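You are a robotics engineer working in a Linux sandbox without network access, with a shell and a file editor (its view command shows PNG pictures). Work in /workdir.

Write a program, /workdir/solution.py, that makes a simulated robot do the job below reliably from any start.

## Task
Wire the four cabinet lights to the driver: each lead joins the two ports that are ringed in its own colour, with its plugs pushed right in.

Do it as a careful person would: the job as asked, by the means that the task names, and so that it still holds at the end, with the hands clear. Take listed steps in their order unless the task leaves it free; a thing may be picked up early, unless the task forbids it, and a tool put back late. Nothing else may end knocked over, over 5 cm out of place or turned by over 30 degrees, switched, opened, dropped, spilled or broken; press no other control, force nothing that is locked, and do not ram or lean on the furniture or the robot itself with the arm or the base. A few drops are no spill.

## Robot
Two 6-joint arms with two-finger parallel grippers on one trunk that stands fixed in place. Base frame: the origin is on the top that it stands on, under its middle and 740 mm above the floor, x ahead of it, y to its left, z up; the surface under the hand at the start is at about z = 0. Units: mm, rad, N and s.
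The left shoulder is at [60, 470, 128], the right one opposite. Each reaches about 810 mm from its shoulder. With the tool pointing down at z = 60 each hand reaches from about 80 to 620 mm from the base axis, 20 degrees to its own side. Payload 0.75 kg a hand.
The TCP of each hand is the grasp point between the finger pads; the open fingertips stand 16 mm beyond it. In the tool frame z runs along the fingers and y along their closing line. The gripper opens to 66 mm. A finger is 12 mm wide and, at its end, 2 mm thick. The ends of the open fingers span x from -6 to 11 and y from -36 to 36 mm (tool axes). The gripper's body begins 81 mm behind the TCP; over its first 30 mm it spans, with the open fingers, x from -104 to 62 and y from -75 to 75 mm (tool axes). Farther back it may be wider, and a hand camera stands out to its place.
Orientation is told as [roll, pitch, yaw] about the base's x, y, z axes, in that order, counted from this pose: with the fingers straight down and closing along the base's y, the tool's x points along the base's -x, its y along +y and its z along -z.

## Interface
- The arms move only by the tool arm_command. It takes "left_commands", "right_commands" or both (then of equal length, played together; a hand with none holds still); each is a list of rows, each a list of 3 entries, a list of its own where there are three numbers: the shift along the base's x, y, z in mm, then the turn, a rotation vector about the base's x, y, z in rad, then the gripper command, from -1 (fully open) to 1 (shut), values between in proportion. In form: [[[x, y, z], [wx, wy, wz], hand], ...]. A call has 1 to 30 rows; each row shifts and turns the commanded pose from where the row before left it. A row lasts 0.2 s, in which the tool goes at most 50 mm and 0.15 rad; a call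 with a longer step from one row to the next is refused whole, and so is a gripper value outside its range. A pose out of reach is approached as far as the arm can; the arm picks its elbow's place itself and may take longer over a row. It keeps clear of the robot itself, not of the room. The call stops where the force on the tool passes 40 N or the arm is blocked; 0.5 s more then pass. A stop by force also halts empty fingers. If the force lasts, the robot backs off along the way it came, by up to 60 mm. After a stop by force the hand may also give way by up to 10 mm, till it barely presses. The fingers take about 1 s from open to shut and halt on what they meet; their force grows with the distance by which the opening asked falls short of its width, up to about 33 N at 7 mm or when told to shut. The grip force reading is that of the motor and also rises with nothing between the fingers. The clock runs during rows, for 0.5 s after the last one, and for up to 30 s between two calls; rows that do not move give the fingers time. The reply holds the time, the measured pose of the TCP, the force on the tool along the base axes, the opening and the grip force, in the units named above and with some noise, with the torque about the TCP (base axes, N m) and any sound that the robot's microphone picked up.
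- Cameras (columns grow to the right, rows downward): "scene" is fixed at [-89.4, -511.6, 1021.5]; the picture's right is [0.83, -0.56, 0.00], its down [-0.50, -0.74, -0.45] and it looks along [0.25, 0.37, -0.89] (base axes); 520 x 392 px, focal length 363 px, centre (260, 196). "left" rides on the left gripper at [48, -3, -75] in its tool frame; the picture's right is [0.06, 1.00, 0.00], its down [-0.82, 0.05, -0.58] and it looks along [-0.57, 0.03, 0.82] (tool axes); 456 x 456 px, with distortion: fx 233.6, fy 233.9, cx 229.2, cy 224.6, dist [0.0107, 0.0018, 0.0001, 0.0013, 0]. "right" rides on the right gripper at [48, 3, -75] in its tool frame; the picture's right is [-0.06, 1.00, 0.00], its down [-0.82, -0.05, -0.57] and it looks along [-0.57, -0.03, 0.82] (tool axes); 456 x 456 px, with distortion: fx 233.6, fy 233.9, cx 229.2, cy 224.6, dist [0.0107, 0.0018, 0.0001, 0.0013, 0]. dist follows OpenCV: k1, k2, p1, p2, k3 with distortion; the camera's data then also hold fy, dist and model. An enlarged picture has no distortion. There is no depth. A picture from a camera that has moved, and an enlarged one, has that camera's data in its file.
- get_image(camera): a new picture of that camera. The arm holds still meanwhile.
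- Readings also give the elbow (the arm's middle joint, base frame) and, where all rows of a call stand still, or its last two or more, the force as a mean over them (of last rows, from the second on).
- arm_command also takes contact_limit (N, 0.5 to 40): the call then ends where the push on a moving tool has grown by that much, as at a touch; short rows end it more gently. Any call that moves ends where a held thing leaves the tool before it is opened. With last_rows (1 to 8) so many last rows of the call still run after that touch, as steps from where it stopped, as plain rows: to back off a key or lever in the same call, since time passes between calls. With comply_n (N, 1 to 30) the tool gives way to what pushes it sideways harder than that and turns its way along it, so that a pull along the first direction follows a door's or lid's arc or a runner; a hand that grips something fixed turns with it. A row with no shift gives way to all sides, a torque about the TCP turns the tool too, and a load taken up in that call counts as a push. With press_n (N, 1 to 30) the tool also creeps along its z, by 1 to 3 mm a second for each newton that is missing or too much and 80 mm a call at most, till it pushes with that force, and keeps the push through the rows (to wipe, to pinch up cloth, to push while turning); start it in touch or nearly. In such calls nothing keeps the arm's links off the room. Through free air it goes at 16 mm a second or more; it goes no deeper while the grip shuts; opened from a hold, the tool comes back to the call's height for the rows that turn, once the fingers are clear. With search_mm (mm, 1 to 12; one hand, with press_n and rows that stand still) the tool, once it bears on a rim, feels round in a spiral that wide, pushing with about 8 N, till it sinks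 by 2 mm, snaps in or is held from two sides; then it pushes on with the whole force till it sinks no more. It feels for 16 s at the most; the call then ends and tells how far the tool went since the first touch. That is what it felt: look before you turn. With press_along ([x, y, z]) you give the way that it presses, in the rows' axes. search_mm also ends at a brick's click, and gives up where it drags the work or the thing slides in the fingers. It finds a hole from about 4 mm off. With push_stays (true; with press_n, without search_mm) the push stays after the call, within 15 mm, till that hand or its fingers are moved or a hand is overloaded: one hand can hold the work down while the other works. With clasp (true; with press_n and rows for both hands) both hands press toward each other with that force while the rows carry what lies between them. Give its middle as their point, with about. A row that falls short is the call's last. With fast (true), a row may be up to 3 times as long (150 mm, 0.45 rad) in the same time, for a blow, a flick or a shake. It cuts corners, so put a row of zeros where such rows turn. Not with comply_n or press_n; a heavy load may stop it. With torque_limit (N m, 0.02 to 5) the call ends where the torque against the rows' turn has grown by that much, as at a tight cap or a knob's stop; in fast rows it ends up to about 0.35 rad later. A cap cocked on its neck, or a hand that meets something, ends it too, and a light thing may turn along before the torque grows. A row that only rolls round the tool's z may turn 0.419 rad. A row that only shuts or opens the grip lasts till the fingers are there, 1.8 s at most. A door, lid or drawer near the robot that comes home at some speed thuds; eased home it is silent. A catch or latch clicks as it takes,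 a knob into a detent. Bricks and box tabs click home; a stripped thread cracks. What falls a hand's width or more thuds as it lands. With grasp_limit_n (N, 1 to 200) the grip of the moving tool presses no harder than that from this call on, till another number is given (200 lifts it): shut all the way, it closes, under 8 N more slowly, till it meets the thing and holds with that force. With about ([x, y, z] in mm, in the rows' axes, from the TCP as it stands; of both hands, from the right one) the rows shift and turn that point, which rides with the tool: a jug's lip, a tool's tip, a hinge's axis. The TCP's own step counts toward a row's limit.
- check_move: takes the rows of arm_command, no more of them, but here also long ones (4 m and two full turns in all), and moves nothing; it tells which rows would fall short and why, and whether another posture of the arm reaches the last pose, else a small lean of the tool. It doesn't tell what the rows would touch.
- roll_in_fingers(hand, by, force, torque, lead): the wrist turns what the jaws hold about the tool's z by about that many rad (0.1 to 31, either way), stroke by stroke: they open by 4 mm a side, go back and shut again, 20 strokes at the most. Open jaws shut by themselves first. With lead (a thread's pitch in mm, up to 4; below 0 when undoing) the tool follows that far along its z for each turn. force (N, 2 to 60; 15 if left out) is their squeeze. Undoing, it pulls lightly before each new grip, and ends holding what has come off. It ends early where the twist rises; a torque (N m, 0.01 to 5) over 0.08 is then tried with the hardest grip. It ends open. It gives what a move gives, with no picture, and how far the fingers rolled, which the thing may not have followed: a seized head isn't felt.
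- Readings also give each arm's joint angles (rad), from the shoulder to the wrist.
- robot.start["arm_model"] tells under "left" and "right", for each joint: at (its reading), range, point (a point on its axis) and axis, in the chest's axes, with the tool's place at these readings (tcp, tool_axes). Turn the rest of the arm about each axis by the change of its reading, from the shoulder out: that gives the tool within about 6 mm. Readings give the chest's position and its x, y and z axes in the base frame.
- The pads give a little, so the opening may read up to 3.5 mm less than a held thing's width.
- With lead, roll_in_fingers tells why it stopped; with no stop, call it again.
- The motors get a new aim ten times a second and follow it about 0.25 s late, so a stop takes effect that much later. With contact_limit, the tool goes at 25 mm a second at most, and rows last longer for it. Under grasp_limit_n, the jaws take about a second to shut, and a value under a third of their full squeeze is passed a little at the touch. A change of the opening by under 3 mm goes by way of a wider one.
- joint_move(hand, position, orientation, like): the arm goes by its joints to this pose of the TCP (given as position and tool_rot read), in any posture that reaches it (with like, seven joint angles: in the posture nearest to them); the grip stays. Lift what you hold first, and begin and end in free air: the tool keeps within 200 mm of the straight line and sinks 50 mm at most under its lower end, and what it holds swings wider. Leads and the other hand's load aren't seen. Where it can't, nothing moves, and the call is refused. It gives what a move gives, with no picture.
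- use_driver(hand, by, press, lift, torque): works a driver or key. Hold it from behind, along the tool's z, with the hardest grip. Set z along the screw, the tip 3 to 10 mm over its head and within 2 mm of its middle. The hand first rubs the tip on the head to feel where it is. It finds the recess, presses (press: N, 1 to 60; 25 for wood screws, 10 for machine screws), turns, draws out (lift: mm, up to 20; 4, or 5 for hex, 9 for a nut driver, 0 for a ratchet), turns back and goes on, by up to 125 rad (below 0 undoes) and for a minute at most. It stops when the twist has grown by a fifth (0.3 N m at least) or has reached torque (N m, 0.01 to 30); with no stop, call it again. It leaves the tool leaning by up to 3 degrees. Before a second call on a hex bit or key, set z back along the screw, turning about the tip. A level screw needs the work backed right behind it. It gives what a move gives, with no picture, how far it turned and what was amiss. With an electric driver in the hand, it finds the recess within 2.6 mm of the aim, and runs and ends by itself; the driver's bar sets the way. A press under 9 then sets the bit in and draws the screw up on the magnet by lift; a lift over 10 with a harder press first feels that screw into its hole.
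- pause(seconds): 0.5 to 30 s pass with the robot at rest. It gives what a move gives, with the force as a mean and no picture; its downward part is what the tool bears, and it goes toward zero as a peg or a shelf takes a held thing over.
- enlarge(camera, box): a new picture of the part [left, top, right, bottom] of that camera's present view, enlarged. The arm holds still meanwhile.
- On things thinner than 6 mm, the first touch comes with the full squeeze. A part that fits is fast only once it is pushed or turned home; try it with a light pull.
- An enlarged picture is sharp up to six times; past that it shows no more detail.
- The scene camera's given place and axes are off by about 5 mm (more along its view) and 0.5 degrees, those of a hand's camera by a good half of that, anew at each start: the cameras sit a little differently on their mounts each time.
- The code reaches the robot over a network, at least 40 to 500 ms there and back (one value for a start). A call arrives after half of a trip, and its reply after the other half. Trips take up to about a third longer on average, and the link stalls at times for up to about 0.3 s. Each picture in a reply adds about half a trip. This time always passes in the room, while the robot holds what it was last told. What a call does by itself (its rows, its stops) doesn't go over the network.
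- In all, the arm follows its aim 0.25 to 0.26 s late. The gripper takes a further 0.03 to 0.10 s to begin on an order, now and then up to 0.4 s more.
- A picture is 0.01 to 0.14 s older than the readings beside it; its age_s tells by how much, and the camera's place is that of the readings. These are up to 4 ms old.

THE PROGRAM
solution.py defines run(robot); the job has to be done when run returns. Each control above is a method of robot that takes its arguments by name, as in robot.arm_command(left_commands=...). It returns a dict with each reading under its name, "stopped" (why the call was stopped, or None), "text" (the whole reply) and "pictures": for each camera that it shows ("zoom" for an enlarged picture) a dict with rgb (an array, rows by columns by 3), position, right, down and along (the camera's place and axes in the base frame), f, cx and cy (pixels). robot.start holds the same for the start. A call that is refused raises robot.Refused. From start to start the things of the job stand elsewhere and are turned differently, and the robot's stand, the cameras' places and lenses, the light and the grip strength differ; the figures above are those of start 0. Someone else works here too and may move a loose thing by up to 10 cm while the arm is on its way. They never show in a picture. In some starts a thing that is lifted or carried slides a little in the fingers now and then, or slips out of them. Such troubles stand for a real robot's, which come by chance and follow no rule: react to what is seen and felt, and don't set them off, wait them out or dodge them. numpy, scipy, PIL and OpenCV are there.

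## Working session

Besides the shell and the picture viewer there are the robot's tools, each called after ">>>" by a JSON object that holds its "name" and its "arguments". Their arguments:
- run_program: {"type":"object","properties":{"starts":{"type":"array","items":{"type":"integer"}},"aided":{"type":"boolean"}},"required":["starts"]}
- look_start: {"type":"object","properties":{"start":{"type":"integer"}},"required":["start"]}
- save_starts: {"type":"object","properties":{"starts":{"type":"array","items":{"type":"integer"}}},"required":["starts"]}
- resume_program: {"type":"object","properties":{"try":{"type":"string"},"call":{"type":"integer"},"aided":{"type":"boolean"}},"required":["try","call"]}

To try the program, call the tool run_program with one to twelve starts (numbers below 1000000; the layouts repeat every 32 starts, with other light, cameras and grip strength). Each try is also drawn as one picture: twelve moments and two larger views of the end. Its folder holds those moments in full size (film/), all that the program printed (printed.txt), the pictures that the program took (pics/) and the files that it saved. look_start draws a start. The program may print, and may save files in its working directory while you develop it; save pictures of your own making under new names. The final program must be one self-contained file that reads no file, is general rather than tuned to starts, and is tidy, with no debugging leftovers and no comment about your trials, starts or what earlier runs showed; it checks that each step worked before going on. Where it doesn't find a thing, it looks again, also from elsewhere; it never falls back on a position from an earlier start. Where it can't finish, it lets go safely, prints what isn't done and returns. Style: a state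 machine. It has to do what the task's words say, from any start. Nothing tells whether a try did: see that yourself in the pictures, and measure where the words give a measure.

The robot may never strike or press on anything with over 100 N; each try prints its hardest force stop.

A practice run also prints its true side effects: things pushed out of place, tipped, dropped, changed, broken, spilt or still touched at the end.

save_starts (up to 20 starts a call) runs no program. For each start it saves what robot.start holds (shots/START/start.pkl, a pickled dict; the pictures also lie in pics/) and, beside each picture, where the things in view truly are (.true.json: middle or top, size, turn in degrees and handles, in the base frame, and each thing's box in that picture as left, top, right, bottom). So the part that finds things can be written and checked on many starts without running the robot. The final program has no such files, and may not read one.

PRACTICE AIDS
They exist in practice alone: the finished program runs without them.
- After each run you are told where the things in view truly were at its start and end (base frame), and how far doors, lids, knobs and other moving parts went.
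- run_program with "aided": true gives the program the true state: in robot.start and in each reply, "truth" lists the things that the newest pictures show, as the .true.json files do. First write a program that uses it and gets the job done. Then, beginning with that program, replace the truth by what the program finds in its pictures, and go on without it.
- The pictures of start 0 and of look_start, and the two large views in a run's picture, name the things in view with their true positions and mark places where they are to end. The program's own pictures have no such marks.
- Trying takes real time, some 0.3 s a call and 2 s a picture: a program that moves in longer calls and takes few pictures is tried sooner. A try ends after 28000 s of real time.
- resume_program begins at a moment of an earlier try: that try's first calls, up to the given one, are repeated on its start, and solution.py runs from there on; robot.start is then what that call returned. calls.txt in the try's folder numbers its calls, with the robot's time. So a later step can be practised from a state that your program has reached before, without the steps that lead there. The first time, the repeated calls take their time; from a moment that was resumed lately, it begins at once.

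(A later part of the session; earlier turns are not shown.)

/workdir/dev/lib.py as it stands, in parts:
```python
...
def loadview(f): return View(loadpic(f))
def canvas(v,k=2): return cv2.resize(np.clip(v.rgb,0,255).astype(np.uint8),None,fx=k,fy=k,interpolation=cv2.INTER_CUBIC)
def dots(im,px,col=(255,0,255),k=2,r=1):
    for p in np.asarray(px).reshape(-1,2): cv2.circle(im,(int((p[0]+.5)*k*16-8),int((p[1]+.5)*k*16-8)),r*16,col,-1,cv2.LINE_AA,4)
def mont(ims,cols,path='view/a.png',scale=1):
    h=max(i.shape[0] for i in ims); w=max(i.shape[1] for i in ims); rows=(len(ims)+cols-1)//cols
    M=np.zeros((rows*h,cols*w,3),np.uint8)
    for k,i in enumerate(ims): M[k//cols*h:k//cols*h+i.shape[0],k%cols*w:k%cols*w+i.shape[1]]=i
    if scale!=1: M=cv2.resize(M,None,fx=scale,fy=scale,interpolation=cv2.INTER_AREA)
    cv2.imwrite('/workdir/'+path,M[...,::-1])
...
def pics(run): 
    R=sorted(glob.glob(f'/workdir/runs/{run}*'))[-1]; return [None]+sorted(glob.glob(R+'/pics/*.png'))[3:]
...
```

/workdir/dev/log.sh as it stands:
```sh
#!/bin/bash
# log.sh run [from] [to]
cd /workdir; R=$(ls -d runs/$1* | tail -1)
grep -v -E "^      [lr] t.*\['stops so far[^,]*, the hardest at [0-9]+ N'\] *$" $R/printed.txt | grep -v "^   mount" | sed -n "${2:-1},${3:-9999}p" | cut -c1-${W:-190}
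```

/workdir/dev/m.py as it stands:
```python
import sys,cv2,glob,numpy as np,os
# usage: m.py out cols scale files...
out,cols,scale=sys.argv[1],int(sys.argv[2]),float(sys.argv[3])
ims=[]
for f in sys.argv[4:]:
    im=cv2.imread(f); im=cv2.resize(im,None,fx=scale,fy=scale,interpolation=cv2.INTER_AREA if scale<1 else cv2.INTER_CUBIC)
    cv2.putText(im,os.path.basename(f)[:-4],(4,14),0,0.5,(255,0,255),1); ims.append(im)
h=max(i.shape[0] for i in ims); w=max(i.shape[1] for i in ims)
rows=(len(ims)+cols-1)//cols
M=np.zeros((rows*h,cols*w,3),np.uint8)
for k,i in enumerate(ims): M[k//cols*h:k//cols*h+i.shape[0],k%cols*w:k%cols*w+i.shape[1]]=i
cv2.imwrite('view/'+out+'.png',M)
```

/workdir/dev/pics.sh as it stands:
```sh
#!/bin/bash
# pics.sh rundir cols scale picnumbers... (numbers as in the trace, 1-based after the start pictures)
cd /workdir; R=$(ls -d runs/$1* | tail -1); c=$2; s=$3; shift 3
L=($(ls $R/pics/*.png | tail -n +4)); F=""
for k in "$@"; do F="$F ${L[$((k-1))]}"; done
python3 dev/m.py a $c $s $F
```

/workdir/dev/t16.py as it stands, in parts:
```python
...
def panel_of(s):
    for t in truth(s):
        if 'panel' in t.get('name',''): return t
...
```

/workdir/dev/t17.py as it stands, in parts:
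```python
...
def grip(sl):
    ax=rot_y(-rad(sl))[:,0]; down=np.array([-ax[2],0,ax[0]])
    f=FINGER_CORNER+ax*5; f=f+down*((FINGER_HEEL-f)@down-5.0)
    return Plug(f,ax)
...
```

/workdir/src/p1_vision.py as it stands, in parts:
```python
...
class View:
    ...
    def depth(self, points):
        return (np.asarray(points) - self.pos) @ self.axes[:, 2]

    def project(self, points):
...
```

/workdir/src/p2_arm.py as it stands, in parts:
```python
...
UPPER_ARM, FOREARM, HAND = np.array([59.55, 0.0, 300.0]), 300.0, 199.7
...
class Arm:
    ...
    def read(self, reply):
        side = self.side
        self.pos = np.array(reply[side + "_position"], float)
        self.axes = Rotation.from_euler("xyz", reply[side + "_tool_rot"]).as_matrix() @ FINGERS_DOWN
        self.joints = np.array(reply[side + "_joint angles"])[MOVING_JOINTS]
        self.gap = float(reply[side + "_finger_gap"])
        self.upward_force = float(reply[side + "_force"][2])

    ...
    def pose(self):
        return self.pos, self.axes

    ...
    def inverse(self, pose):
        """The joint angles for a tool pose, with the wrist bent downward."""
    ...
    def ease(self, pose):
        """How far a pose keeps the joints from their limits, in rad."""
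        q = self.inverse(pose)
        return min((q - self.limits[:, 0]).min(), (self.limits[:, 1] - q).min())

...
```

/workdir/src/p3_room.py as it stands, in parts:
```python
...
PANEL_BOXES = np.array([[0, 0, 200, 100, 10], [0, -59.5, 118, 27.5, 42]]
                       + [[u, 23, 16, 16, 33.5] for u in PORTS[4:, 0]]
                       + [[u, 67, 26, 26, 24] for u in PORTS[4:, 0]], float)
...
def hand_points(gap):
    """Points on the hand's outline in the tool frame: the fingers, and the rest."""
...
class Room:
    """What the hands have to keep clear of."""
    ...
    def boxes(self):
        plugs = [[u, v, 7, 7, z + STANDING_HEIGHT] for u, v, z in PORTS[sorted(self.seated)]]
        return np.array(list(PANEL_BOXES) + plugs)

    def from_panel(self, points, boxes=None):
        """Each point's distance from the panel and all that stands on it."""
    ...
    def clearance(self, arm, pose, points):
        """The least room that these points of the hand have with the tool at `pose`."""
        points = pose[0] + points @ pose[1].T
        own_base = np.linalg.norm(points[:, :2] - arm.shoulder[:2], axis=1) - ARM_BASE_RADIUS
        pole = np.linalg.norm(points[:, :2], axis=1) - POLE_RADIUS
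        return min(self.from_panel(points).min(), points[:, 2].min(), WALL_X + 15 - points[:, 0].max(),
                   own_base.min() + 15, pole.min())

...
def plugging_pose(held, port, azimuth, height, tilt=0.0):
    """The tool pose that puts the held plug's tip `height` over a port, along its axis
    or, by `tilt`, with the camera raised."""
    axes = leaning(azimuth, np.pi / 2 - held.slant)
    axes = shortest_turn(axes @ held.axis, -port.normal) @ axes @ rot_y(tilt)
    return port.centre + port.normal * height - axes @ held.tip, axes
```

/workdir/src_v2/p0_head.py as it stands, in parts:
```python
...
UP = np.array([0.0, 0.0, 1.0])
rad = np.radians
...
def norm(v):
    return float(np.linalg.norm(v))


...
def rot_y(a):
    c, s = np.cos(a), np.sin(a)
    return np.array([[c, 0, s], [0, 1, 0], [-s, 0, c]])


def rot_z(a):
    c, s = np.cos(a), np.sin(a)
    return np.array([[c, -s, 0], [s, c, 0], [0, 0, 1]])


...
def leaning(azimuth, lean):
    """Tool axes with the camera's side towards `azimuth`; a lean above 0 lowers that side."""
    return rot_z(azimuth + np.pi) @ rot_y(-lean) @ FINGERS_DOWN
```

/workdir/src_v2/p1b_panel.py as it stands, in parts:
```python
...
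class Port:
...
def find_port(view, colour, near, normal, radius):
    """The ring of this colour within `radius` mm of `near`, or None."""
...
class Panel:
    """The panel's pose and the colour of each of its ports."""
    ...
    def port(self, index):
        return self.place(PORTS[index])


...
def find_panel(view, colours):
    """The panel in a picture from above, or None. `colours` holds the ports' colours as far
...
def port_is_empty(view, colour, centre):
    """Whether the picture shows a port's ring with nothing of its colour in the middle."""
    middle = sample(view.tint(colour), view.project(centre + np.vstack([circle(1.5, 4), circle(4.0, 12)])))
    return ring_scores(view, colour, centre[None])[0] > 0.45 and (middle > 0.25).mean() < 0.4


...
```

View /workdir/view/a.png

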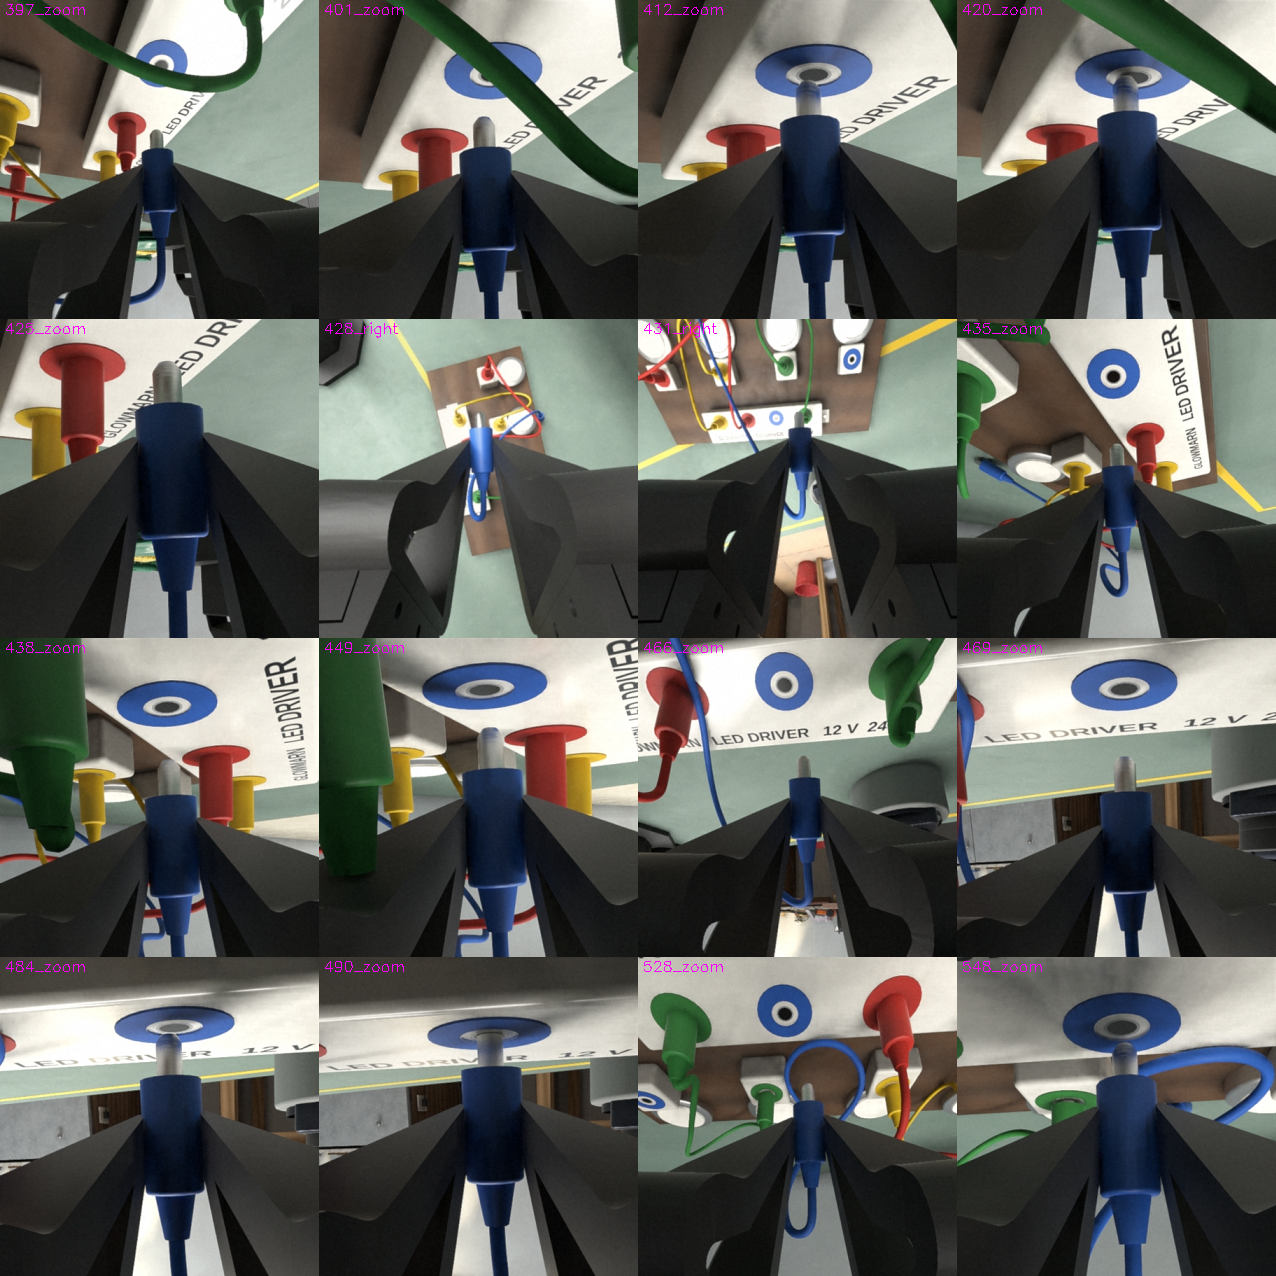

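```bash
cd /workdir; dev/log.sh 019_start1 40 76; echo; dev/log.sh 019_start2 85 135; echo; dev/log.sh 019_start3 150 206
```

```text
   panel (array([261.7,   0.8,   1. ]), -82, 'yrbgrygb')
== choose t115 pic26 left yellow 5
== find t115 pic26 left yellow 0
   spot yellow [Plug([257.  294.8  -1.5] brg 106 dip 9 q1.00)]
== approach t120 pic28 left yellow 0
   again Plug([252.9 290.7   4.7] brg 105 dip -4 q1.00) tool [259.9 276.7  88.5]
    angle 30
== grasp t131 pic29 left yellow 0
   again Plug([252.6 289.7   5.1] brg 105 dip 8 q1.00) tool [257.5 271.6  33.8]
   again Plug([252.4 289.4   5.4] brg 105 dip 7 q1.00) tool [257.1 270.7  18.7]
   again Plug([252.2 289.4   5.4] brg 105 dip 7 q1.00) tool [257.6 272.2  16.2]
   grip held [12.4  0.  16.8] ang 30.3 ahead 4.3 q1.00 True
== carry t140 pic33 left yellow 0
   grip held [12.6  0.1 16.7] ang 29.1 ahead 4.4 q0.90 True
    port [191.4  65.2  42.7] q0.96 off along -13.2 across -6.9 h 38.6 az 160 held [12.4  0.1 17.2] ang 29.1 ahead 4.5 q1.00
== align t146 pic35 left yellow 0
    port [189.3  63.7  43. ] q0.87 off along -1.3 across -3.7 h 16.5 az 160 held [12.2  0.1 17.5] ang 29.1 ahead 4.5 q0.85
    port [188.4  63.6  43.1] q0.80 off along -0.1 across -0.4 h 3.3 az 160 held [12.4  0.1 17.2] ang 29.1 ahead 4.5 q0.67
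== insert t154 pic37 left yellow 0
    port [188.5  63.5  42.8] q0.59 off along -0.2 across -2.0 h -0.8 az 160 held [12.4  0.1 17.1] ang 29.1 ahead 4.5 q0.67
    port [188.4  63.4  42.9] q0.56 off along -1.6 across -0.2 h -2.0 az 160 held [12.6  0.2 16.9] ang 29.1 ahead 4.5 q0.67
    port [188.7  63.4  42.8] q0.57 off along -1.2 across -0.1 h -3.3 az 160 held [12.6  0.2 16.9] ang 29.2 ahead 4.5 q0.67
== push t163 pic40 left yellow 0
      l t168 n6 [180.8  65.6  62.1] F [-0.4 -0.7 -1.3] gap 11.6 q5 1.09 ['the left tool went since the first touch: [0.1, 0.0, -5.3]', 'heard: snap', 'stopped in row 6 (left hand): it sank a
    SEATED yellow off along -1.5 across -0.0 h -9.1
== release t168 pic40 left yellow 0
    height_in_port -0.1
== survey t175 pic41 left yellow 0
Setback: the left arm has no place to look from
== recover t177 pic41 left yellow 0
== survey t177 pic41 left yellow 0
Setback: the left arm has no place to look from
== recover t180 pic41 left yellow 0
== survey t180 pic41 left yellow 0
Setback: the left arm has no place to look from
== recover t183 pic41 left yellow 0
== survey t183 pic41 left yellow 0

== align t182 pic54 left red 1
    port [273.9   5.7  39.4] q0.87 off along 0.9 across 0.6 h 19.6 az 190 held [11.8  0.2 20.1] ang 38.5 ahead 5.7 q0.82
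    port [274.3   5.8  39.3] q0.80 off along 0.9 across 0.7 h 2.7 az 190 held [11.8  0.2 20.2] ang 38.5 ahead 5.8 q0.85
== insert t188 pic56 left red 1
    port [274.4   6.   39.3] q0.67 off along 1.4 across 1.9 h -1.1 az 190 held [11.8  0.3 20. ] ang 38.5 ahead 5.7 q0.77
    port [274.7   6.2  39.4] q0.72 off along -0.3 across -0.1 h -1.7 az 190 held [12.   0.1 19.6] ang 38.6 ahead 5.6 q0.72
    port [274.5   6.2  39.2] q0.67 off along -0.5 across -0.0 h -3.0 az 190 held [12.   0.1 19.7] ang 38.6 ahead 5.7 q0.67
== push t194 pic59 left red 1
      l t199 n6 [267.8   4.8  60.3] F [-0.4  1.5 -1.5] gap 11.2 q5 1.32 ['the left tool went since the first touch: [0.1, 0.2, -6.4]', 'heard: snap', 'stopped in row 6 (left hand): it sank a
    SEATED red off along -1.1 across 0.3 h -10.1
== release t199 pic59 left red 1
    height_in_port -0.4
== survey t205 pic60 left red 1
   panel (array([338.4, -17.5,   8. ]), -78, 'yrbgrygb')
== choose t212 pic61 left red 1
== find t212 pic61 left red 4
   spot red [Plug([429.1 116.1   3.6] brg 85 dip 16 q1.00)]
== approach t214 pic63 left red 4
   again Plug([424.9 119.3   3.6] brg 85 dip 18 q1.00) tool [429.8 104.   78.8]
    angle 24
== grasp t227 pic64 left red 4
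   again Plug([425.  120.7   5.9] brg 85 dip 17 q1.00) tool [421.8 105.4  42.3]
   again Plug([424.7 121.2   5.6] brg 85 dip 16 q1.00) tool [425.  104.5  28.5]
   again Plug([424.5 120.9   5.2] brg 85 dip 17 q1.00) tool [423.6 104.5  28. ]
   again Plug([424.6 120.6   5.3] brg 87 dip 10 q1.00) tool [423.6 104.5  27.8]
   again Plug([424.5 120.7   4.1] brg 87 dip 11 q0.99) tool [423.2 103.7  27.1]
Setback: the red plug isn't between the fingers
== recover t238 pic69 left red 4
== survey t244 pic69 left red 4
   panel (array([330.2, -20.4,   4.7]), -80, 'yrbgrygb')
== choose t249 pic70 left red 4
== find t249 pic70 left red 4
   spot red [Plug([421.1 119.   -0.6] brg 96 dip 9 q1.00)]
== approach t252 pic72 left red 4
   again Plug([422.9 119.4   3.5] brg 96 dip 6 q1.00) tool [421.6 106.1  90.1]
    angle 12
== grasp t262 pic73 left red 4
   again Plug([422.7 121.4   4.6] brg 96 dip 9 q1.00) tool [423.9 102.2  46. ]
   again Plug([422.6 122.    4.6] brg 96 dip 11 q1.00) tool [424.  104.3  28.2]
   again Plug([422.8 122.2   5.2] brg 96 dip 11 q1.00) tool [424.1 105.2  28.6]
   again Plug([422.8 122.3   5.2] brg 96 dip 11 q1.00) tool [424.  105.4  28.7]
   again Plug([422.7 122.    5. ] brg 96 dip 11 q1.00) tool [424.2 105.5  28.5]
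Setback: the red plug isn't between the fingers
== recover t273 pic78 left red 4
== survey t280 pic78 left red 4
   panel (array([330.4, -20.8,   5. ]), -80, 'yrbgrygb')
== choose t285 pic79 left red 4
== find t285 pic79 left red 4
   spot red [Plug([420.1 118.5  -1.2] brg 98 dip 0 q1.00)]
== approach t288 pic81 left red 4
   again Plug([422.  120.9   3.5] brg 98 dip 2 q1.00) tool [422.3 107.5  85.8]

== insert t343 pic92 right green 6
    port [280.8 -37.   23. ] q0.65 off along -0.4 across -0.6 h -2.0 az -90 held [11.2 -0.  20.7] ang 42.6 ahead 5.9 q0.80
    port [280.4 -37.   23.3] q0.63 off along -1.4 across 0.0 h -3.2 az -90 held [11.2 -0.2 20.9] ang 42.7 ahead 6.0 q0.83
== push t346 pic94 right green 6
      r t350 n6 [279.7 -41.5  44.6] F [0.8 2.1 2. ] gap 11.5 q5 0.39 ['the right tool went since the first touch: [0.1, 0.2, -5.3]', 'heard: snap', 'stopped in row 6 (right hand): it sank an
    SEATED green off along -2.6 across 1.0 h -10.7
== release t350 pic94 right green 6
    height_in_port -0.5
== survey t357 pic95 right green 6
   panel (array([300.1,  14.8,   2.9]), -94, 'yrbgrygb')
== choose t364 pic96 right green 6
== find t364 pic96 right green 3
   spot green [Plug([ 392.9 -258.4    9.4] brg -7 dip -1 q0.92)]
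== approach t368 pic98 right green 3
   again Plug([ 376.9 -246.5    7.8] brg -4 dip 1 q1.00) tool [ 371.1 -258.4   95.5]
    angle 24
== grasp t376 pic99 right green 3
   again Plug([ 369.1 -240.    -1.9] brg -2 dip 29 q0.68) tool [ 356.5 -250.3   39.8]
   again Plug([ 371.8 -246.1    5. ] brg -2 dip -4 q0.82) tool [ 355.3 -238.7   16.8]
   again Plug([ 370.5 -231.4   11. ] brg 2 dip -2 q0.94) tool [ 349.7 -237.7   19. ]
   again Plug([ 371.6 -232.9    9.9] brg 2 dip -2 q0.83) tool [ 351.2 -238.8   18.8]
   again Plug([ 372.1 -233.2    9.2] brg 2 dip -1 q0.83) tool [ 351.5 -238.7   18.6]
   grip held [13.9 -0.2 17.2] ang 23.3 ahead 5.8 q0.94 True
== carry t390 pic105 right green 3
   grip held [14.1 -0.3 16.9] ang 23.0 ahead 5.9 q0.82 True
    port [223.9 -43.2  45.4] q0.57 off along -18.7 across 20.2 h 38.0 az -160 held [13.9 -0.3 17.4] ang 23.0 ahead 5.9 q0.88
== align t396 pic107 right green 3
    port [223.9 -43.2  45.4] q0.57 off along -0.4 across -0.5 h 20.0 az -160 held [14.  -0.2 17.1] ang 23.1 ahead 5.9 q0.88
Setback: the green port can't be made out
== recover t399 pic108 right green 3
   grip held [14.1 -0.2 16.8] ang 22.9 ahead 5.9 q0.96 True
== survey t401 pic109 right green 3
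   panel (array([297.1,   9.5,  -5.9]), -94, 'yrbgrygb')
== carry t407 pic110 right green 3
   grip held [14.1  0.1 16.9] ang 23.5 ahead 5.9 q0.82 True
    port [219.8 -49.2  40.9] q0.81 off along -5.4 across 28.5 h 48.8 az -130 held [13.9  0.2 17.1] ang 23.5 ahead 5.8 q0.74
== align t414 pic112 right green 3
    port [219.8 -49.2  40.9] q0.81 off along 0.6 across -0.0 h 18.2 az -130 held [13.8 -0.2 17.7] ang 23.5 ahead 5.9 q0.75
Setback: the green port can't be made out
== recover t419 pic113 right green 3
   grip held [14.  -0.2 17. ] ang 23.4 ahead 5.9 q0.96 True
== survey t420 pic114 right green 3
   panel None
   panel None
   panel None
   panel None
   panel None
   panel None
Setback: the panel's ports can't be made out
== recover t448 pic120 right green 3
   grip held [14.  -0.3 16.9] ang 23.2 ahead 5.8 q0.79 True
== survey t448 pic121 right green 3
   panel None
   panel None
   panel None
   panel None
   panel None
```

```bash
cd /workdir; dev/pics.sh 019_start3 4 0.7 96 97 99 100 104 107 108 110 112 113 115 116 117 118 119 120; cp view/a.png view/b.png; dev/pics.sh 019_start2 4 0.7 61 62 63 64 65 66 69 70
```

```text
(no output)
```

View /workdir/view/b.png

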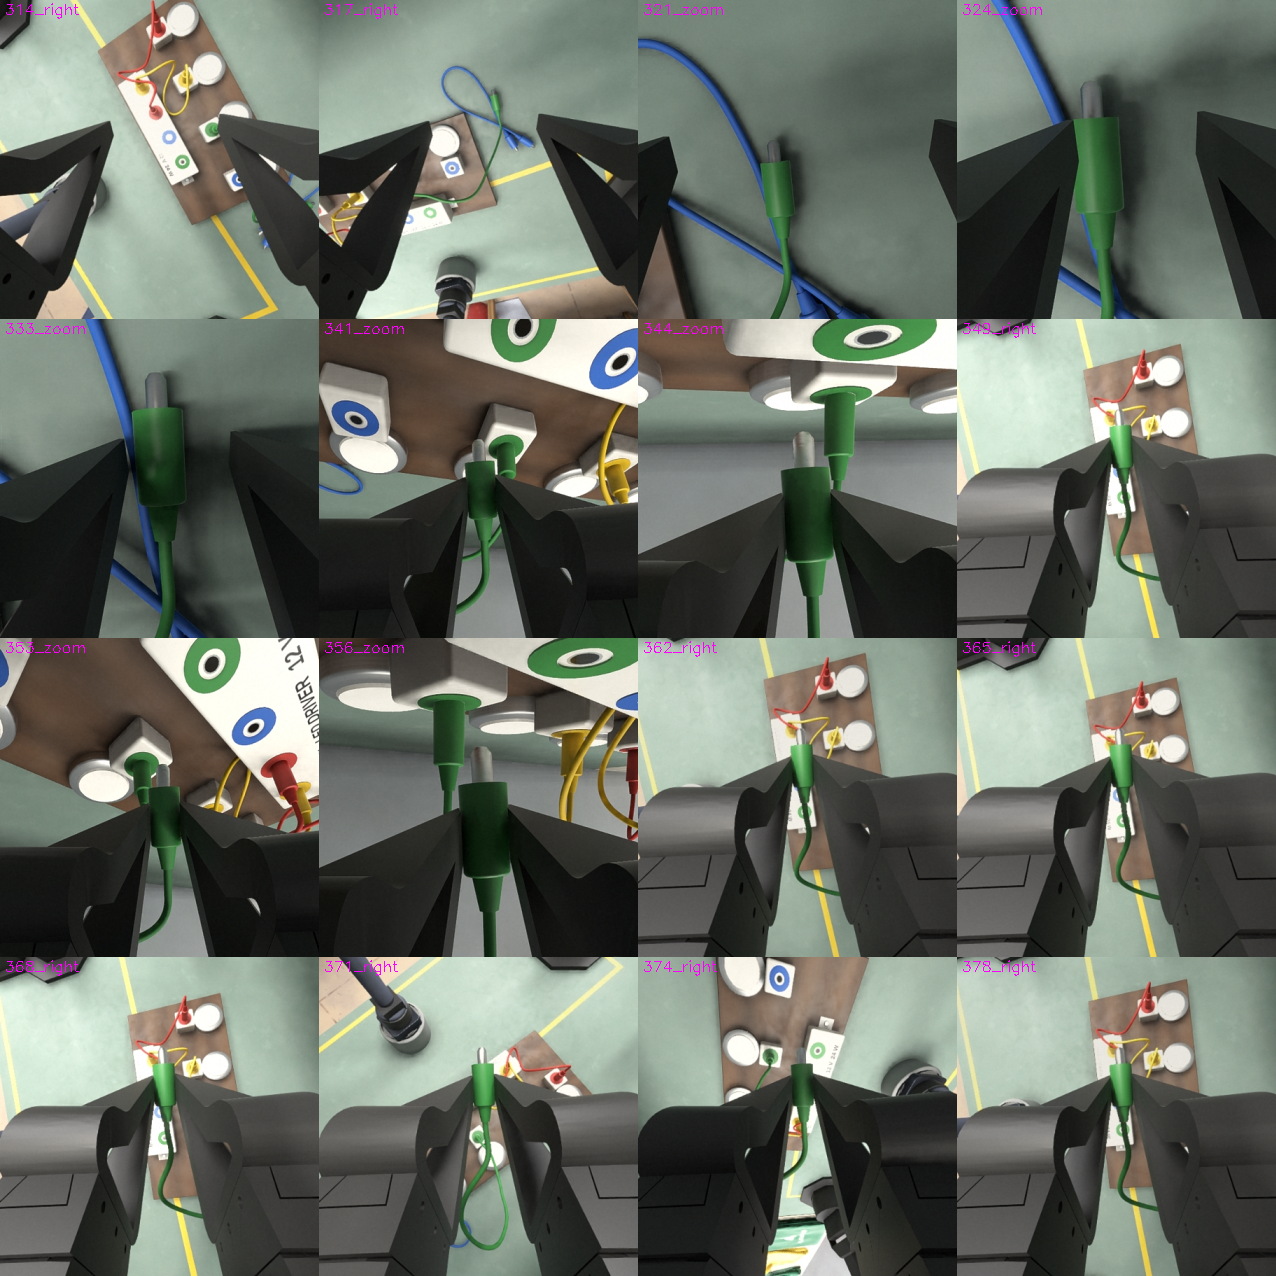

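View /workdir/view/a.png

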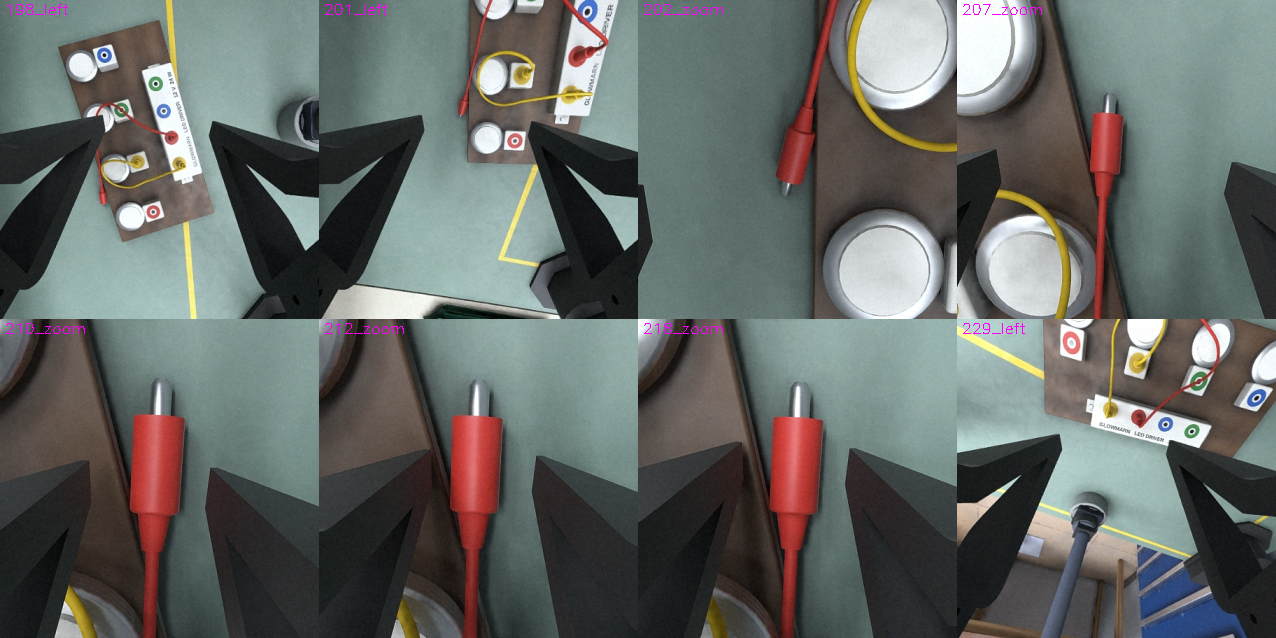

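```bash
cd /workdir; grep -n "" runs/019_start3/calls.txt | sed -n '334,358p' | cut -c1-150; cat > dev/t18.py <<'E'
exec(open('/workdir/dev/lib.py').read())
P=pics('019_start3')
for k,near in ((107,[223.9,-43.2,45.4]),(108,[223.9,-43.2,45.4]),(112,[219.8,-49.2,40.9]),(113,[219.8,-49.2,40.9])):
    v=loadview(P[k]); print(k,os.path.basename(P[k]),'cam',v.pos,'along',v.axes[:,2],'px',v.project(np.array(near)),v.focal)
    for r in (12,40,60):
        p=find_port(v,'green',np.array(near),UP,r); print('  ',r,p and (p.centre,p.normal,p.quality,v.project(p.centre),v.depth(p.centre)))
E
python3 dev/t18.py; python3 - <<'E'
import cv2
im=cv2.imread('/workdir/runs/019_start3/film.png'); cv2.imwrite('/workdir/view/a.png',im[400:,:])
E
```

```text
334:334 441.9 s check_move
335:335 448.4 s arm_command
336:336 448.6 s get_image
337:337 449.1 s enlarge
338:338 450.0 s check_move
339:339 451.3 s arm_command
340:340 451.6 s get_image
341:341 452.1 s check_move
342:342 453.4 s arm_command
343:343 453.6 s get_image
344:344 454.2 s check_move
345:345 455.5 s arm_command
346:346 455.7 s get_image
347:347 456.3 s check_move
348:348 459.4 s arm_command
349:349 459.6 s get_image
350:350 460.2 s check_move
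351:351 465.3 s arm_command
352:352 465.5 s get_image
353:353 466.0 s check_move
354:354 472.6 s arm_command
355:355 472.8 s get_image
356:356 473.3 s enlarge
357:357 473.7 s check_move
358:358 475.0 s arm_command
107 341_zoom.png cam [169.7 -77.1 145.3] along [ 0.92  0.26 -0.3 ] px [286.14  23.43] [316.4 316.4]
   12 (array([223.7 , -41.52,  40.61]), array([-0.06, -0.  ,  1.  ]), np.float64(0.5740740740740741), array([290.78,  12.74]), np.float64(89.9312750200704))
   40 (array([223.7 , -41.52,  40.61]), array([-0.06, -0.  ,  1.  ]), np.float64(0.5740740740740741), array([290.78,  12.75]), np.float64(89.93288648289574))
   60 (array([223.7 , -41.52,  40.61]), array([-0.06, -0.  ,  1.  ]), np.float64(0.5740740740740741), array([290.78,  12.74]), np.float64(89.93131716501337))
108 344_zoom.png cam [129.4 -75.5  73.4] along [0.91 0.31 0.27] px [216.18  59.96] [515.3 515.3]
   12 None
   40 (array([207.52, -29.72,  44.78]), array([-0.05, -0.01,  1.  ]), np.float64(0.5925925925925926), array([334.34,  26.9 ]), np.float64(77.86678108898613))
   60 (array([207.51, -29.72,  44.78]), array([-0.05, -0.01,  1.  ]), np.float64(0.5925925925925926), array([334.33,  26.9 ]), np.float64(77.8661962452291))
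112 353_zoom.png cam [ 190.3 -121.3  153.7] along [ 0.64  0.7  -0.32] px [297.99  47.26] [330.8 330.8]
   12 (array([218.57, -47.8 ,  36.15]), array([-0.07,  0.01,  1.  ]), np.float64(0.8148148148148148), array([301.86,  37.5 ]), np.float64(106.91378961687056))
   40 (array([218.57, -47.8 ,  36.15]), array([-0.07,  0.01,  1.  ]), np.float64(0.8148148148148148), array([301.86,  37.5 ]), np.float64(106.91327042095648))
   60 (array([218.57, -47.8 ,  36.15]), array([-0.07,  0.01,  1.  ]), np.float64(0.8148148148148148), array([301.86,  37.5 ]), np.float64(106.9137942447836))
113 356_zoom.png cam [ 151.5 -123.5   69.1] along [0.64 0.73 0.25] px [216.06  68.67] [517.6 517.6]
   12 None
   40 (array([195.4 , -37.33,  36.88]), array([-0.03,  0.02,  1.  ]), np.float64(0.5185185185185185), array([378.86,  29.68]), np.float64(82.90113284497178))
   60 (array([195.4 , -37.33,  36.88]), array([-0.03,  0.02,  1.  ]), np.float64(0.5185185185185185), array([378.86,  29.68]), np.float64(82.90087709328041))
```

View /workdir/view/a.png

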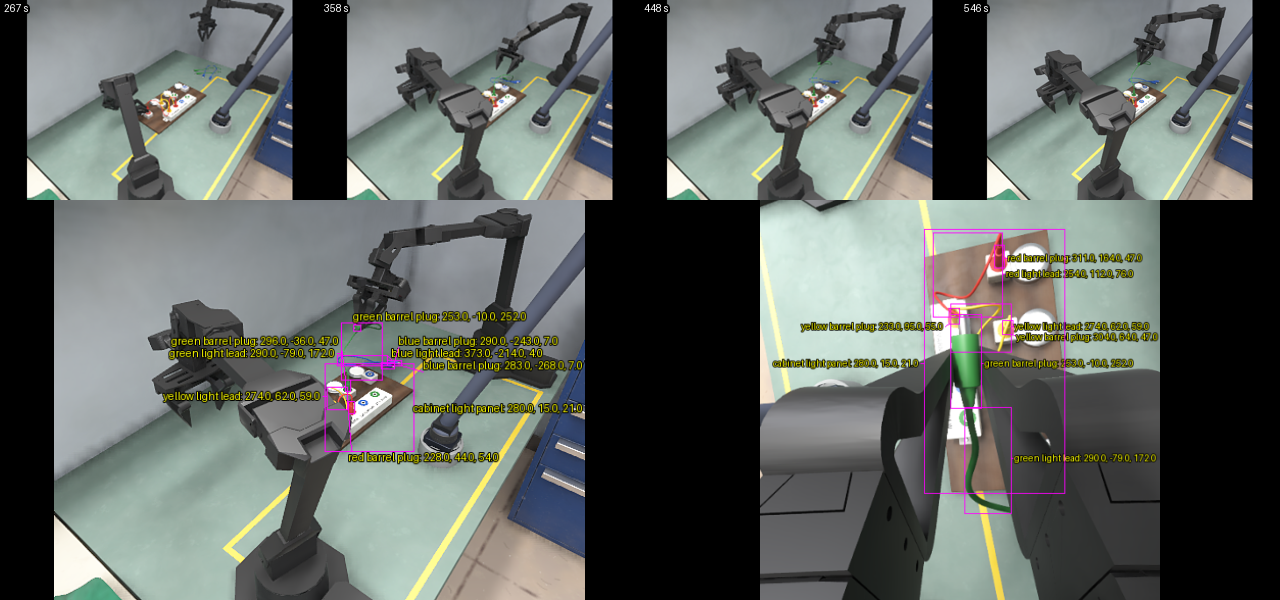

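```bash
cd /workdir; dev/log.sh 019_start4 138 160 | cut -c1-170; echo; dev/log.sh 019_start5 100 122| cut -c1-170;  dev/log.sh 019_start5 218 240| cut -c1-170; grep -n "== choose\|== survey\|panel" runs/019_start4/printed.txt | head -30 | tail -12
```

```text
   spot yellow []
   spot yellow []
   spot yellow []
   spot yellow []
   spot yellow []
   spot yellow []
   spot yellow []
Setback: no loose yellow plug is to be seen
== recover t411 pic114 left yellow 0
== survey t411 pic114 left yellow 0
   panel (array([267.6,  -1.3,   3.9]), -101, 'yrbgrygb')
== choose t421 pic115 left yellow 0
== find t421 pic115 left yellow 0
   spot yellow []
   spot yellow []
   spot yellow [Plug([343.5  81.   35.1] brg 34 dip -1 q0.69)]
== approach t444 pic128 left yellow 0
Setback: the yellow plug isn't where it was
== recover t457 pic129 left yellow 0
== survey t460 pic129 left yellow 0
   panel (array([270.9,  -0.9,   0.8]), -101, 'yrbgrygb')
== choose t464 pic130 left yellow 0
== find t464 pic130 left yellow 0

   spot red []
   spot red []
   spot red [Plug([387.6  77.2  18.5] brg -29 dip 29 q0.88)]
== approach t209 pic76 left red 4
   again Plug([397.4  91.5   8.6] brg -27 dip -3 q0.89) tool [378.5  87.6 112.4]
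    angle 40
== grasp t222 pic77 left red 4
Setback: the red plug isn't where it was
== recover t222 pic78 left red 4
== survey t225 pic78 left red 4
   panel (array([245.5,  28.1,  -6.5]), -95, 'yrbgrygb')
== choose t230 pic79 left red 4
== find t230 pic79 left red 4
   spot red [Plug([390.6  93.7   5.2] brg -26 dip -5 q0.96)]
== approach t234 pic81 left red 4
   again Plug([399.5  94.4   0.1] brg -27 dip 28 q1.00) tool [373.5  99.3  93.8]
    angle 12
== grasp t241 pic82 left red 4
   again Plug([399.2  90.7   6.4] brg -29 dip 30 q0.92) tool [392.2  97.2  38.7]
   again Plug([400.3  90.8   6.5] brg -29 dip 31 q0.96) tool [389.7  96.2  25.2]
   again Plug([400.4  91.1   6.4] brg -29 dip 32 q0.98) tool [390.7  95.8  22.9]
   grip held [15.7 -0.1 12.4] ang 18.3 ahead 6.0 q0.83 True
== carry t250 pic86 left red 4
   spot yellow [Plug([311.6 103.    9.6] brg 124 dip -0 q0.66)]
== approach t461 pic154 left yellow 0
Setback: the yellow plug isn't where it was
== recover t466 pic155 left yellow 0
== survey t468 pic155 left yellow 0
   panel (array([244.2,  22.4,   0.8]), -97, 'yrbgrygb')
== choose t471 pic156 left yellow 0
== find t471 pic156 left yellow 0
   spot yellow []
   spot yellow []
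   spot yellow [Plug([177.2  -2.5  -5.4] brg -154 dip 2 q0.65)]
== approach t492 pic170 left yellow 0
Setback: no grip on the yellow plug is within reach
== recover t492 pic170 left yellow 0
== survey t492 pic170 left yellow 0
   panel (array([245.2,  27.4,  -6.5]), -95, 'yrbgrygb')
== choose t498 pic171 left yellow 0
== find t498 pic171 left yellow 0
   spot yellow []
   spot yellow []
   spot yellow []
   spot yellow []
   spot yellow []
139:== survey t331 pic79 left yellow 0
140:   panel (array([269.4,   0.4,   6.7]), -102, 'yrbgrygb')
141:== choose t337 pic80 left yellow 0
161:== survey t411 pic114 left yellow 0
162:   panel (array([267.6,  -1.3,   3.9]), -101, 'yrbgrygb')
163:== choose t421 pic115 left yellow 0
174:== survey t460 pic129 left yellow 0
175:   panel (array([270.9,  -0.9,   0.8]), -101, 'yrbgrygb')
176:== choose t464 pic130 left yellow 0
196:== survey t527 pic167 left yellow 0
197:   panel (array([267.7,  -1.4,   4.3]), -101, 'yrbgrygb')
198:== choose t539 pic168 left yellow 0
```

```bash
cd /workdir; grep -n "== choose\|== survey\|panel" runs/019_start5/printed.txt | sed -n '16,28p'; cat > dev/t18.py <<'E'
exec(open('/workdir/dev/lib.py').read())
ims=[]
for run,ks in (('019_start4',(80,115)),('019_start5',(144,145,146,147,148,149,150,156))):
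  P=pics(run)
  for k in ks:
    v=loadview(P[k])
    if 'zoom' in P[k]: continue
    p=find_panel(v,['yellow','red','blue','green','red','yellow','green','blue'])
    if p is None: continue
    im=canvas(v,4); 
    for i in range(8): dots(im,v.project(p.port(i)),k=4,r=2)
    print(run,k,[bool(port_is_empty(v,p.colours[i],p.port(i))) for i in range(8)])
    c=(v.project(p.port(0))*4).astype(int); ims.append(im[max(c[1]-200,0):c[1]+200,max(c[0]-200,0):c[0]+200])
mont(ims,3)
E
python3 dev/t18.py
```

```text
122:== choose t230 pic79 left red 4
159:== survey t297 pic100 left red 4
160:   panel (array([245.2,  26.2,  -4.3]), -95, 'yrbgrygb')
161:== choose t304 pic101 left red 4
162:== survey t311 pic101 right green 6
163:   panel (array([256.1,  35.4,   5.6]), -96, 'yrbgrygb')
164:== choose t316 pic102 right green 6
192:== survey t368 pic118 right green 6
193:   panel (array([250.1,  39.2,   5.8]), -94, 'yrbgrygb')
194:== choose t373 pic119 right green 6
222:== survey t415 pic135 right green 3
223:   panel (array([254.1,  37.2,  10.6]), -96, 'yrbgrygb')
224:== choose t421 pic136 right green 3
   panel (array([272.19,   1.83,   5.16]), -102, 'yrbgrygb')
019_start4 80 [False, False, True, True, False, False, True, True]
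   panel (array([269.6 ,   1.02,   2.51]), -101, 'yrbgrygb')
019_start4 115 [False, False, True, True, False, False, True, True]
   panel (array([239.65,  14.8 ,   6.94]), -94, 'yrbgrygb')
019_start5 148 [False, False, False, False, False, False, False, True]
   panel (array([243.95,  20.27,   0.15]), -97, 'yrbgrygb')
019_start5 156 [False, False, True, False, False, False, False, True]
```

View /workdir/view/a.png

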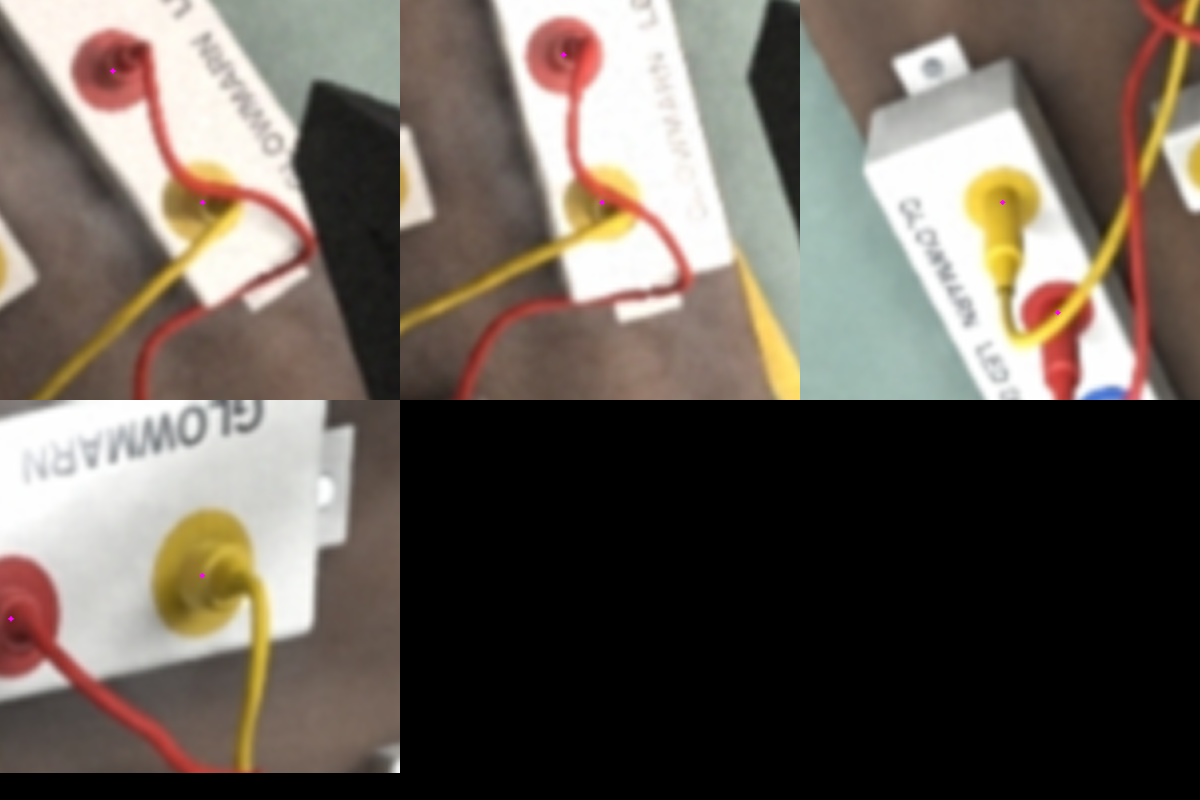

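```bash
cd /workdir; cat dev/t16.py | head -30; cat dev/t17.py; grep -n "pole\|POLE" src/*.py; grep -h "would meet" runs/01[5-9]*/printed.txt | cut -c1-260 | head
```

```text
exec(open('dev/lib.py').read())
def truth(s):
    T=[]
    for f in glob.glob(f'shots/{s}/pics/*.true.json')+glob.glob(f'shots/{s}/*.true.json'):
        j=json.load(open(f)); T+= j if isinstance(j,list) else j.get('things',[])
    return T
def panel_of(s):
    for t in truth(s):
        if 'panel' in t.get('name',''): return t
if __name__=='__main__':
    print(truth(0)[:2]); print(panel_of(0))
    d=pickle.load(open('shots/0/start.pkl','rb')); a=Arm(Fake(d),'left',[]); print(a.limits)
exec(open('dev/t16.py').read().split("if __name__")[0])
d=pickle.load(open('shots/0/start.pkl','rb')); arms={s:Arm(Fake(d),s,[]) for s in ('left','right')}
def grip(sl):
    ax=rot_y(-rad(sl))[:,0]; down=np.array([-ax[2],0,ax[0]])
    f=FINGER_CORNER+ax*5; f=f+down*((FINGER_HEEL-f)@down-5.0)
    return Plug(f,ax)
for side,idx,seated,sl in (('left',5,[],40),('left',0,[5],20),('left',0,[5],25),('left',1,[0,5],40),('left',4,[0,5,1],20),('right',3,[0,5,1,4,6],20),('right',7,[0,5,1,4,6,3,2],20)):
    print(side,idx,'slant',sl,grip(sl).face)
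    for s in range(0,32,2):
        t=panel_of(s)
        if t is None: continue
        room=Room(); room.panel=Panel(np.r_[t['centre'][:2],0],rot_z(rad(t['yaw'])),[None]*8); room.seated=set(seated)
        arm=arms[side]; port=Port(room.panel.port(idx),UP,1); f,b=hand_points(13); row=''
        for az in range(0,220,10):
            home=plugging_pose(grip(sl),port,rad(az)*arm.way,-9.5); over=plugging_pose(grip(sl),port,rad(az)*arm.way,38,rad(15))
            e=min(arm.ease(home),arm.ease(over)); c=room.clearance(arm,home,b)
            row+='c' if c<5 else ('.' if e<0.05 else ('+' if e<0.2 else '#'))
        print('  ',s,t['centre'][:2],t['yaw'],row)
src/p3_room.py:5:WALL_X, ARM_BASE_RADIUS, POLE_RADIUS = 680.0, 112.0, 50.0
src/p3_room.py:52:        pole = np.linalg.norm(points[:, :2], axis=1) - POLE_RADIUS
src/p3_room.py:54:                   own_base.min() + 15, pole.min())
      r t732 n4 [164.3  46.3  92. ] F [  1.4 -21.5   0.4] gap 23.6 q5 1.80 ["right hand out of reach, approached as far as the arm can: row 4 (row 4: the arm would meet the robot's body; "]
```

```bash
cd /workdir; cat > dev/t19.py <<'E'
exec(open('dev/t17.py').read().split("for side,idx")[0])
def fore(arm,pose):
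    q=arm.inverse(pose); ax=rot_z(-arm.way*q[0])@rot_y(q[1]); e=arm.shoulder+ax@UPPER_ARM; w=pose[0]-pose[1][:,2]*HAND
    p=e+(w-e)*np.linspace(0,1,12)[:,None]; return np.linalg.norm(p[:,:2],axis=1).min()
print(fore(arms['right'],(np.array([164.3,46.3,92]),leaning(rad(160),rad(49.5)))))
for s in range(0,32):
    t=panel_of(s); out=''
    for side,idx,seated,sl in (('left',1,[0,5],39),('right',2,[0,5,1,4,6,3],39)):
        room=Room(); room.panel=Panel(np.r_[t['centre'][:2],0],rot_z(rad(t['yaw'])),[None]*8); room.seated=set(seated)
        arm=arms[side]; port=Port(room.panel.port(idx),UP,1); f,b=hand_points(13); row=''
        st=room.boxes()[len(PANEL_BOXES):]
        for az in range(-20,230,10):
            home=plugging_pose(grip(sl),port,rad(az)*arm.way,-9.5); over=plugging_pose(grip(sl),port,rad(az)*arm.way,38,rad(11))
            back=(home[0]-45*home[1][:,2],home[1])
            e=min(arm.ease(home),arm.ease(over),arm.ease(back)); c=min(room.clearance(arm,home,b),room.clearance(arm,back,b))
            a=room.from_panel(home[0]+np.vstack([f,b])@home[1].T,st).min()
            row+='.' if e<0.1 else ('P' if fore(arm,back)<70 else 'c' if c<5 else str(int(np.clip(a//4,0,9))))
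        out+='  '+row
    print('%2d %4d %4d %4d'%(s,*t['centre'][:2],t['yaw']),out)
E
python3 dev/t19.py
```

```text
30.353911013519816
 0  251   49 -108   .ccc100000000..23567cPPPP  ...11ccc0000..0ccPPPPPP..
 1  256    0  -81   ..11ccc00000..000ccPPPPPP  ..ccc1000000..0023cPPPPPP
 2  340   -5  -78   ....ccc100000..000235678.  ...cc00000000..1245653200
 3  280   15  -94   ..1ccc0000000..0134cPPPP8  ..1ccc100000...001cPPPPP.
 4  283   -5 -103   ..ccc00000000..1245cPPPP8  ..11ccc10000...000cPPPPP2
 5  262   16  -94   .11ccc0000000.00134cPPPPP  ..1ccc100000..000ccPPPPP.
 6  308   63 -109   ..cc1000000000.2356788888  .....ccc0000...000PPPP...
 7  334   26  -92   ...ccc0000000..0124567888  ....cc1000000..002356542.
 8  276   31  -92   ..1ccc0000000..01245PPPP8  ...ccc100000...002cPPPPP.
 9  266   76 -105   1ccc100000000..134577cPPc  ....ccc10000..00cPPPPP...
10  276  -57  -77   ....ccc10000...00cPPPPP..  .1ccc00000000..124564PPPc
11  407  -33  -71   ......cc00000...0012456..  .....000000000..35654210c
12  258   -9  -90   ..1ccc000000..000ccPPPPPP  ..1ccc000000..0002cPPPPPP
13  261   96  -77   6311ccc100000..000134cPPP  ....c0000000..01cPPPPP...
14  259  -12  -73   ..111ccc0000..000cPPPPPP.  .ccc100000000..1346cPPPPP
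15  300  -30  -93   ...ccc0000000..0124PPPP8.  ..1ccc1000000..00134cPP21
16  394  -84  -97   .......000000...134678...  ...1ccc0000000..012456431
17  276   92  -80   .211ccc000000..000245cPPP  ....c0000000...02cPPPP...
18  356   45  -84   ...1ccc0000000..013457788  .....10000000...13465431.
19  298   35  -77   ..11ccc100000..00013PPPP8  ...cc00000000..1245PPPP0.
20  267   61  -89   .11ccc1000000..00235cPPPP  ...ccc000000..001cPPPPP..
21  257   14  -92   .11ccc000000..0012ccPPPPP  ..1ccc100000..000ccPPPPPP
22  305  -21  -91   ...ccc0000000..0124cPPP8.  ..1ccc1000000..00235cPP21
23  244   57 -103   11ccc00000000.012456cPPPP  ...1ccc10000..0ccPPPPPP..
24  271   75  -87   .11ccc1000000..001346PPPP  ....cc000000...01cPPPPP..
25  265  -11  -95   ..ccc1000000..0013cPPPPPP  ..1ccc100000..0001cPPPPPP
26  307  -58  -81   ....ccc00000...001cPPPP..  ..ccc10000000..0235654210
27  267   43 -104   .1ccc00000000..13457cPPPc  ...1ccc10000..00ccPPPPP..
28  297   21 -104   ..ccc00000000..13457cPP88  ...1ccc10000...000cPPPPP.
29  302   56  -76   ..11ccc100000..00013cPPc8  ....c0000000...134cPPP10.
30  245  102 -102   11ccc00000000..1245678PPP  ....ccc10000..ccPPPPP....
31  335  -52  -74   .....ccc00000..00013457..  ..cc1000000000..34654310c
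```

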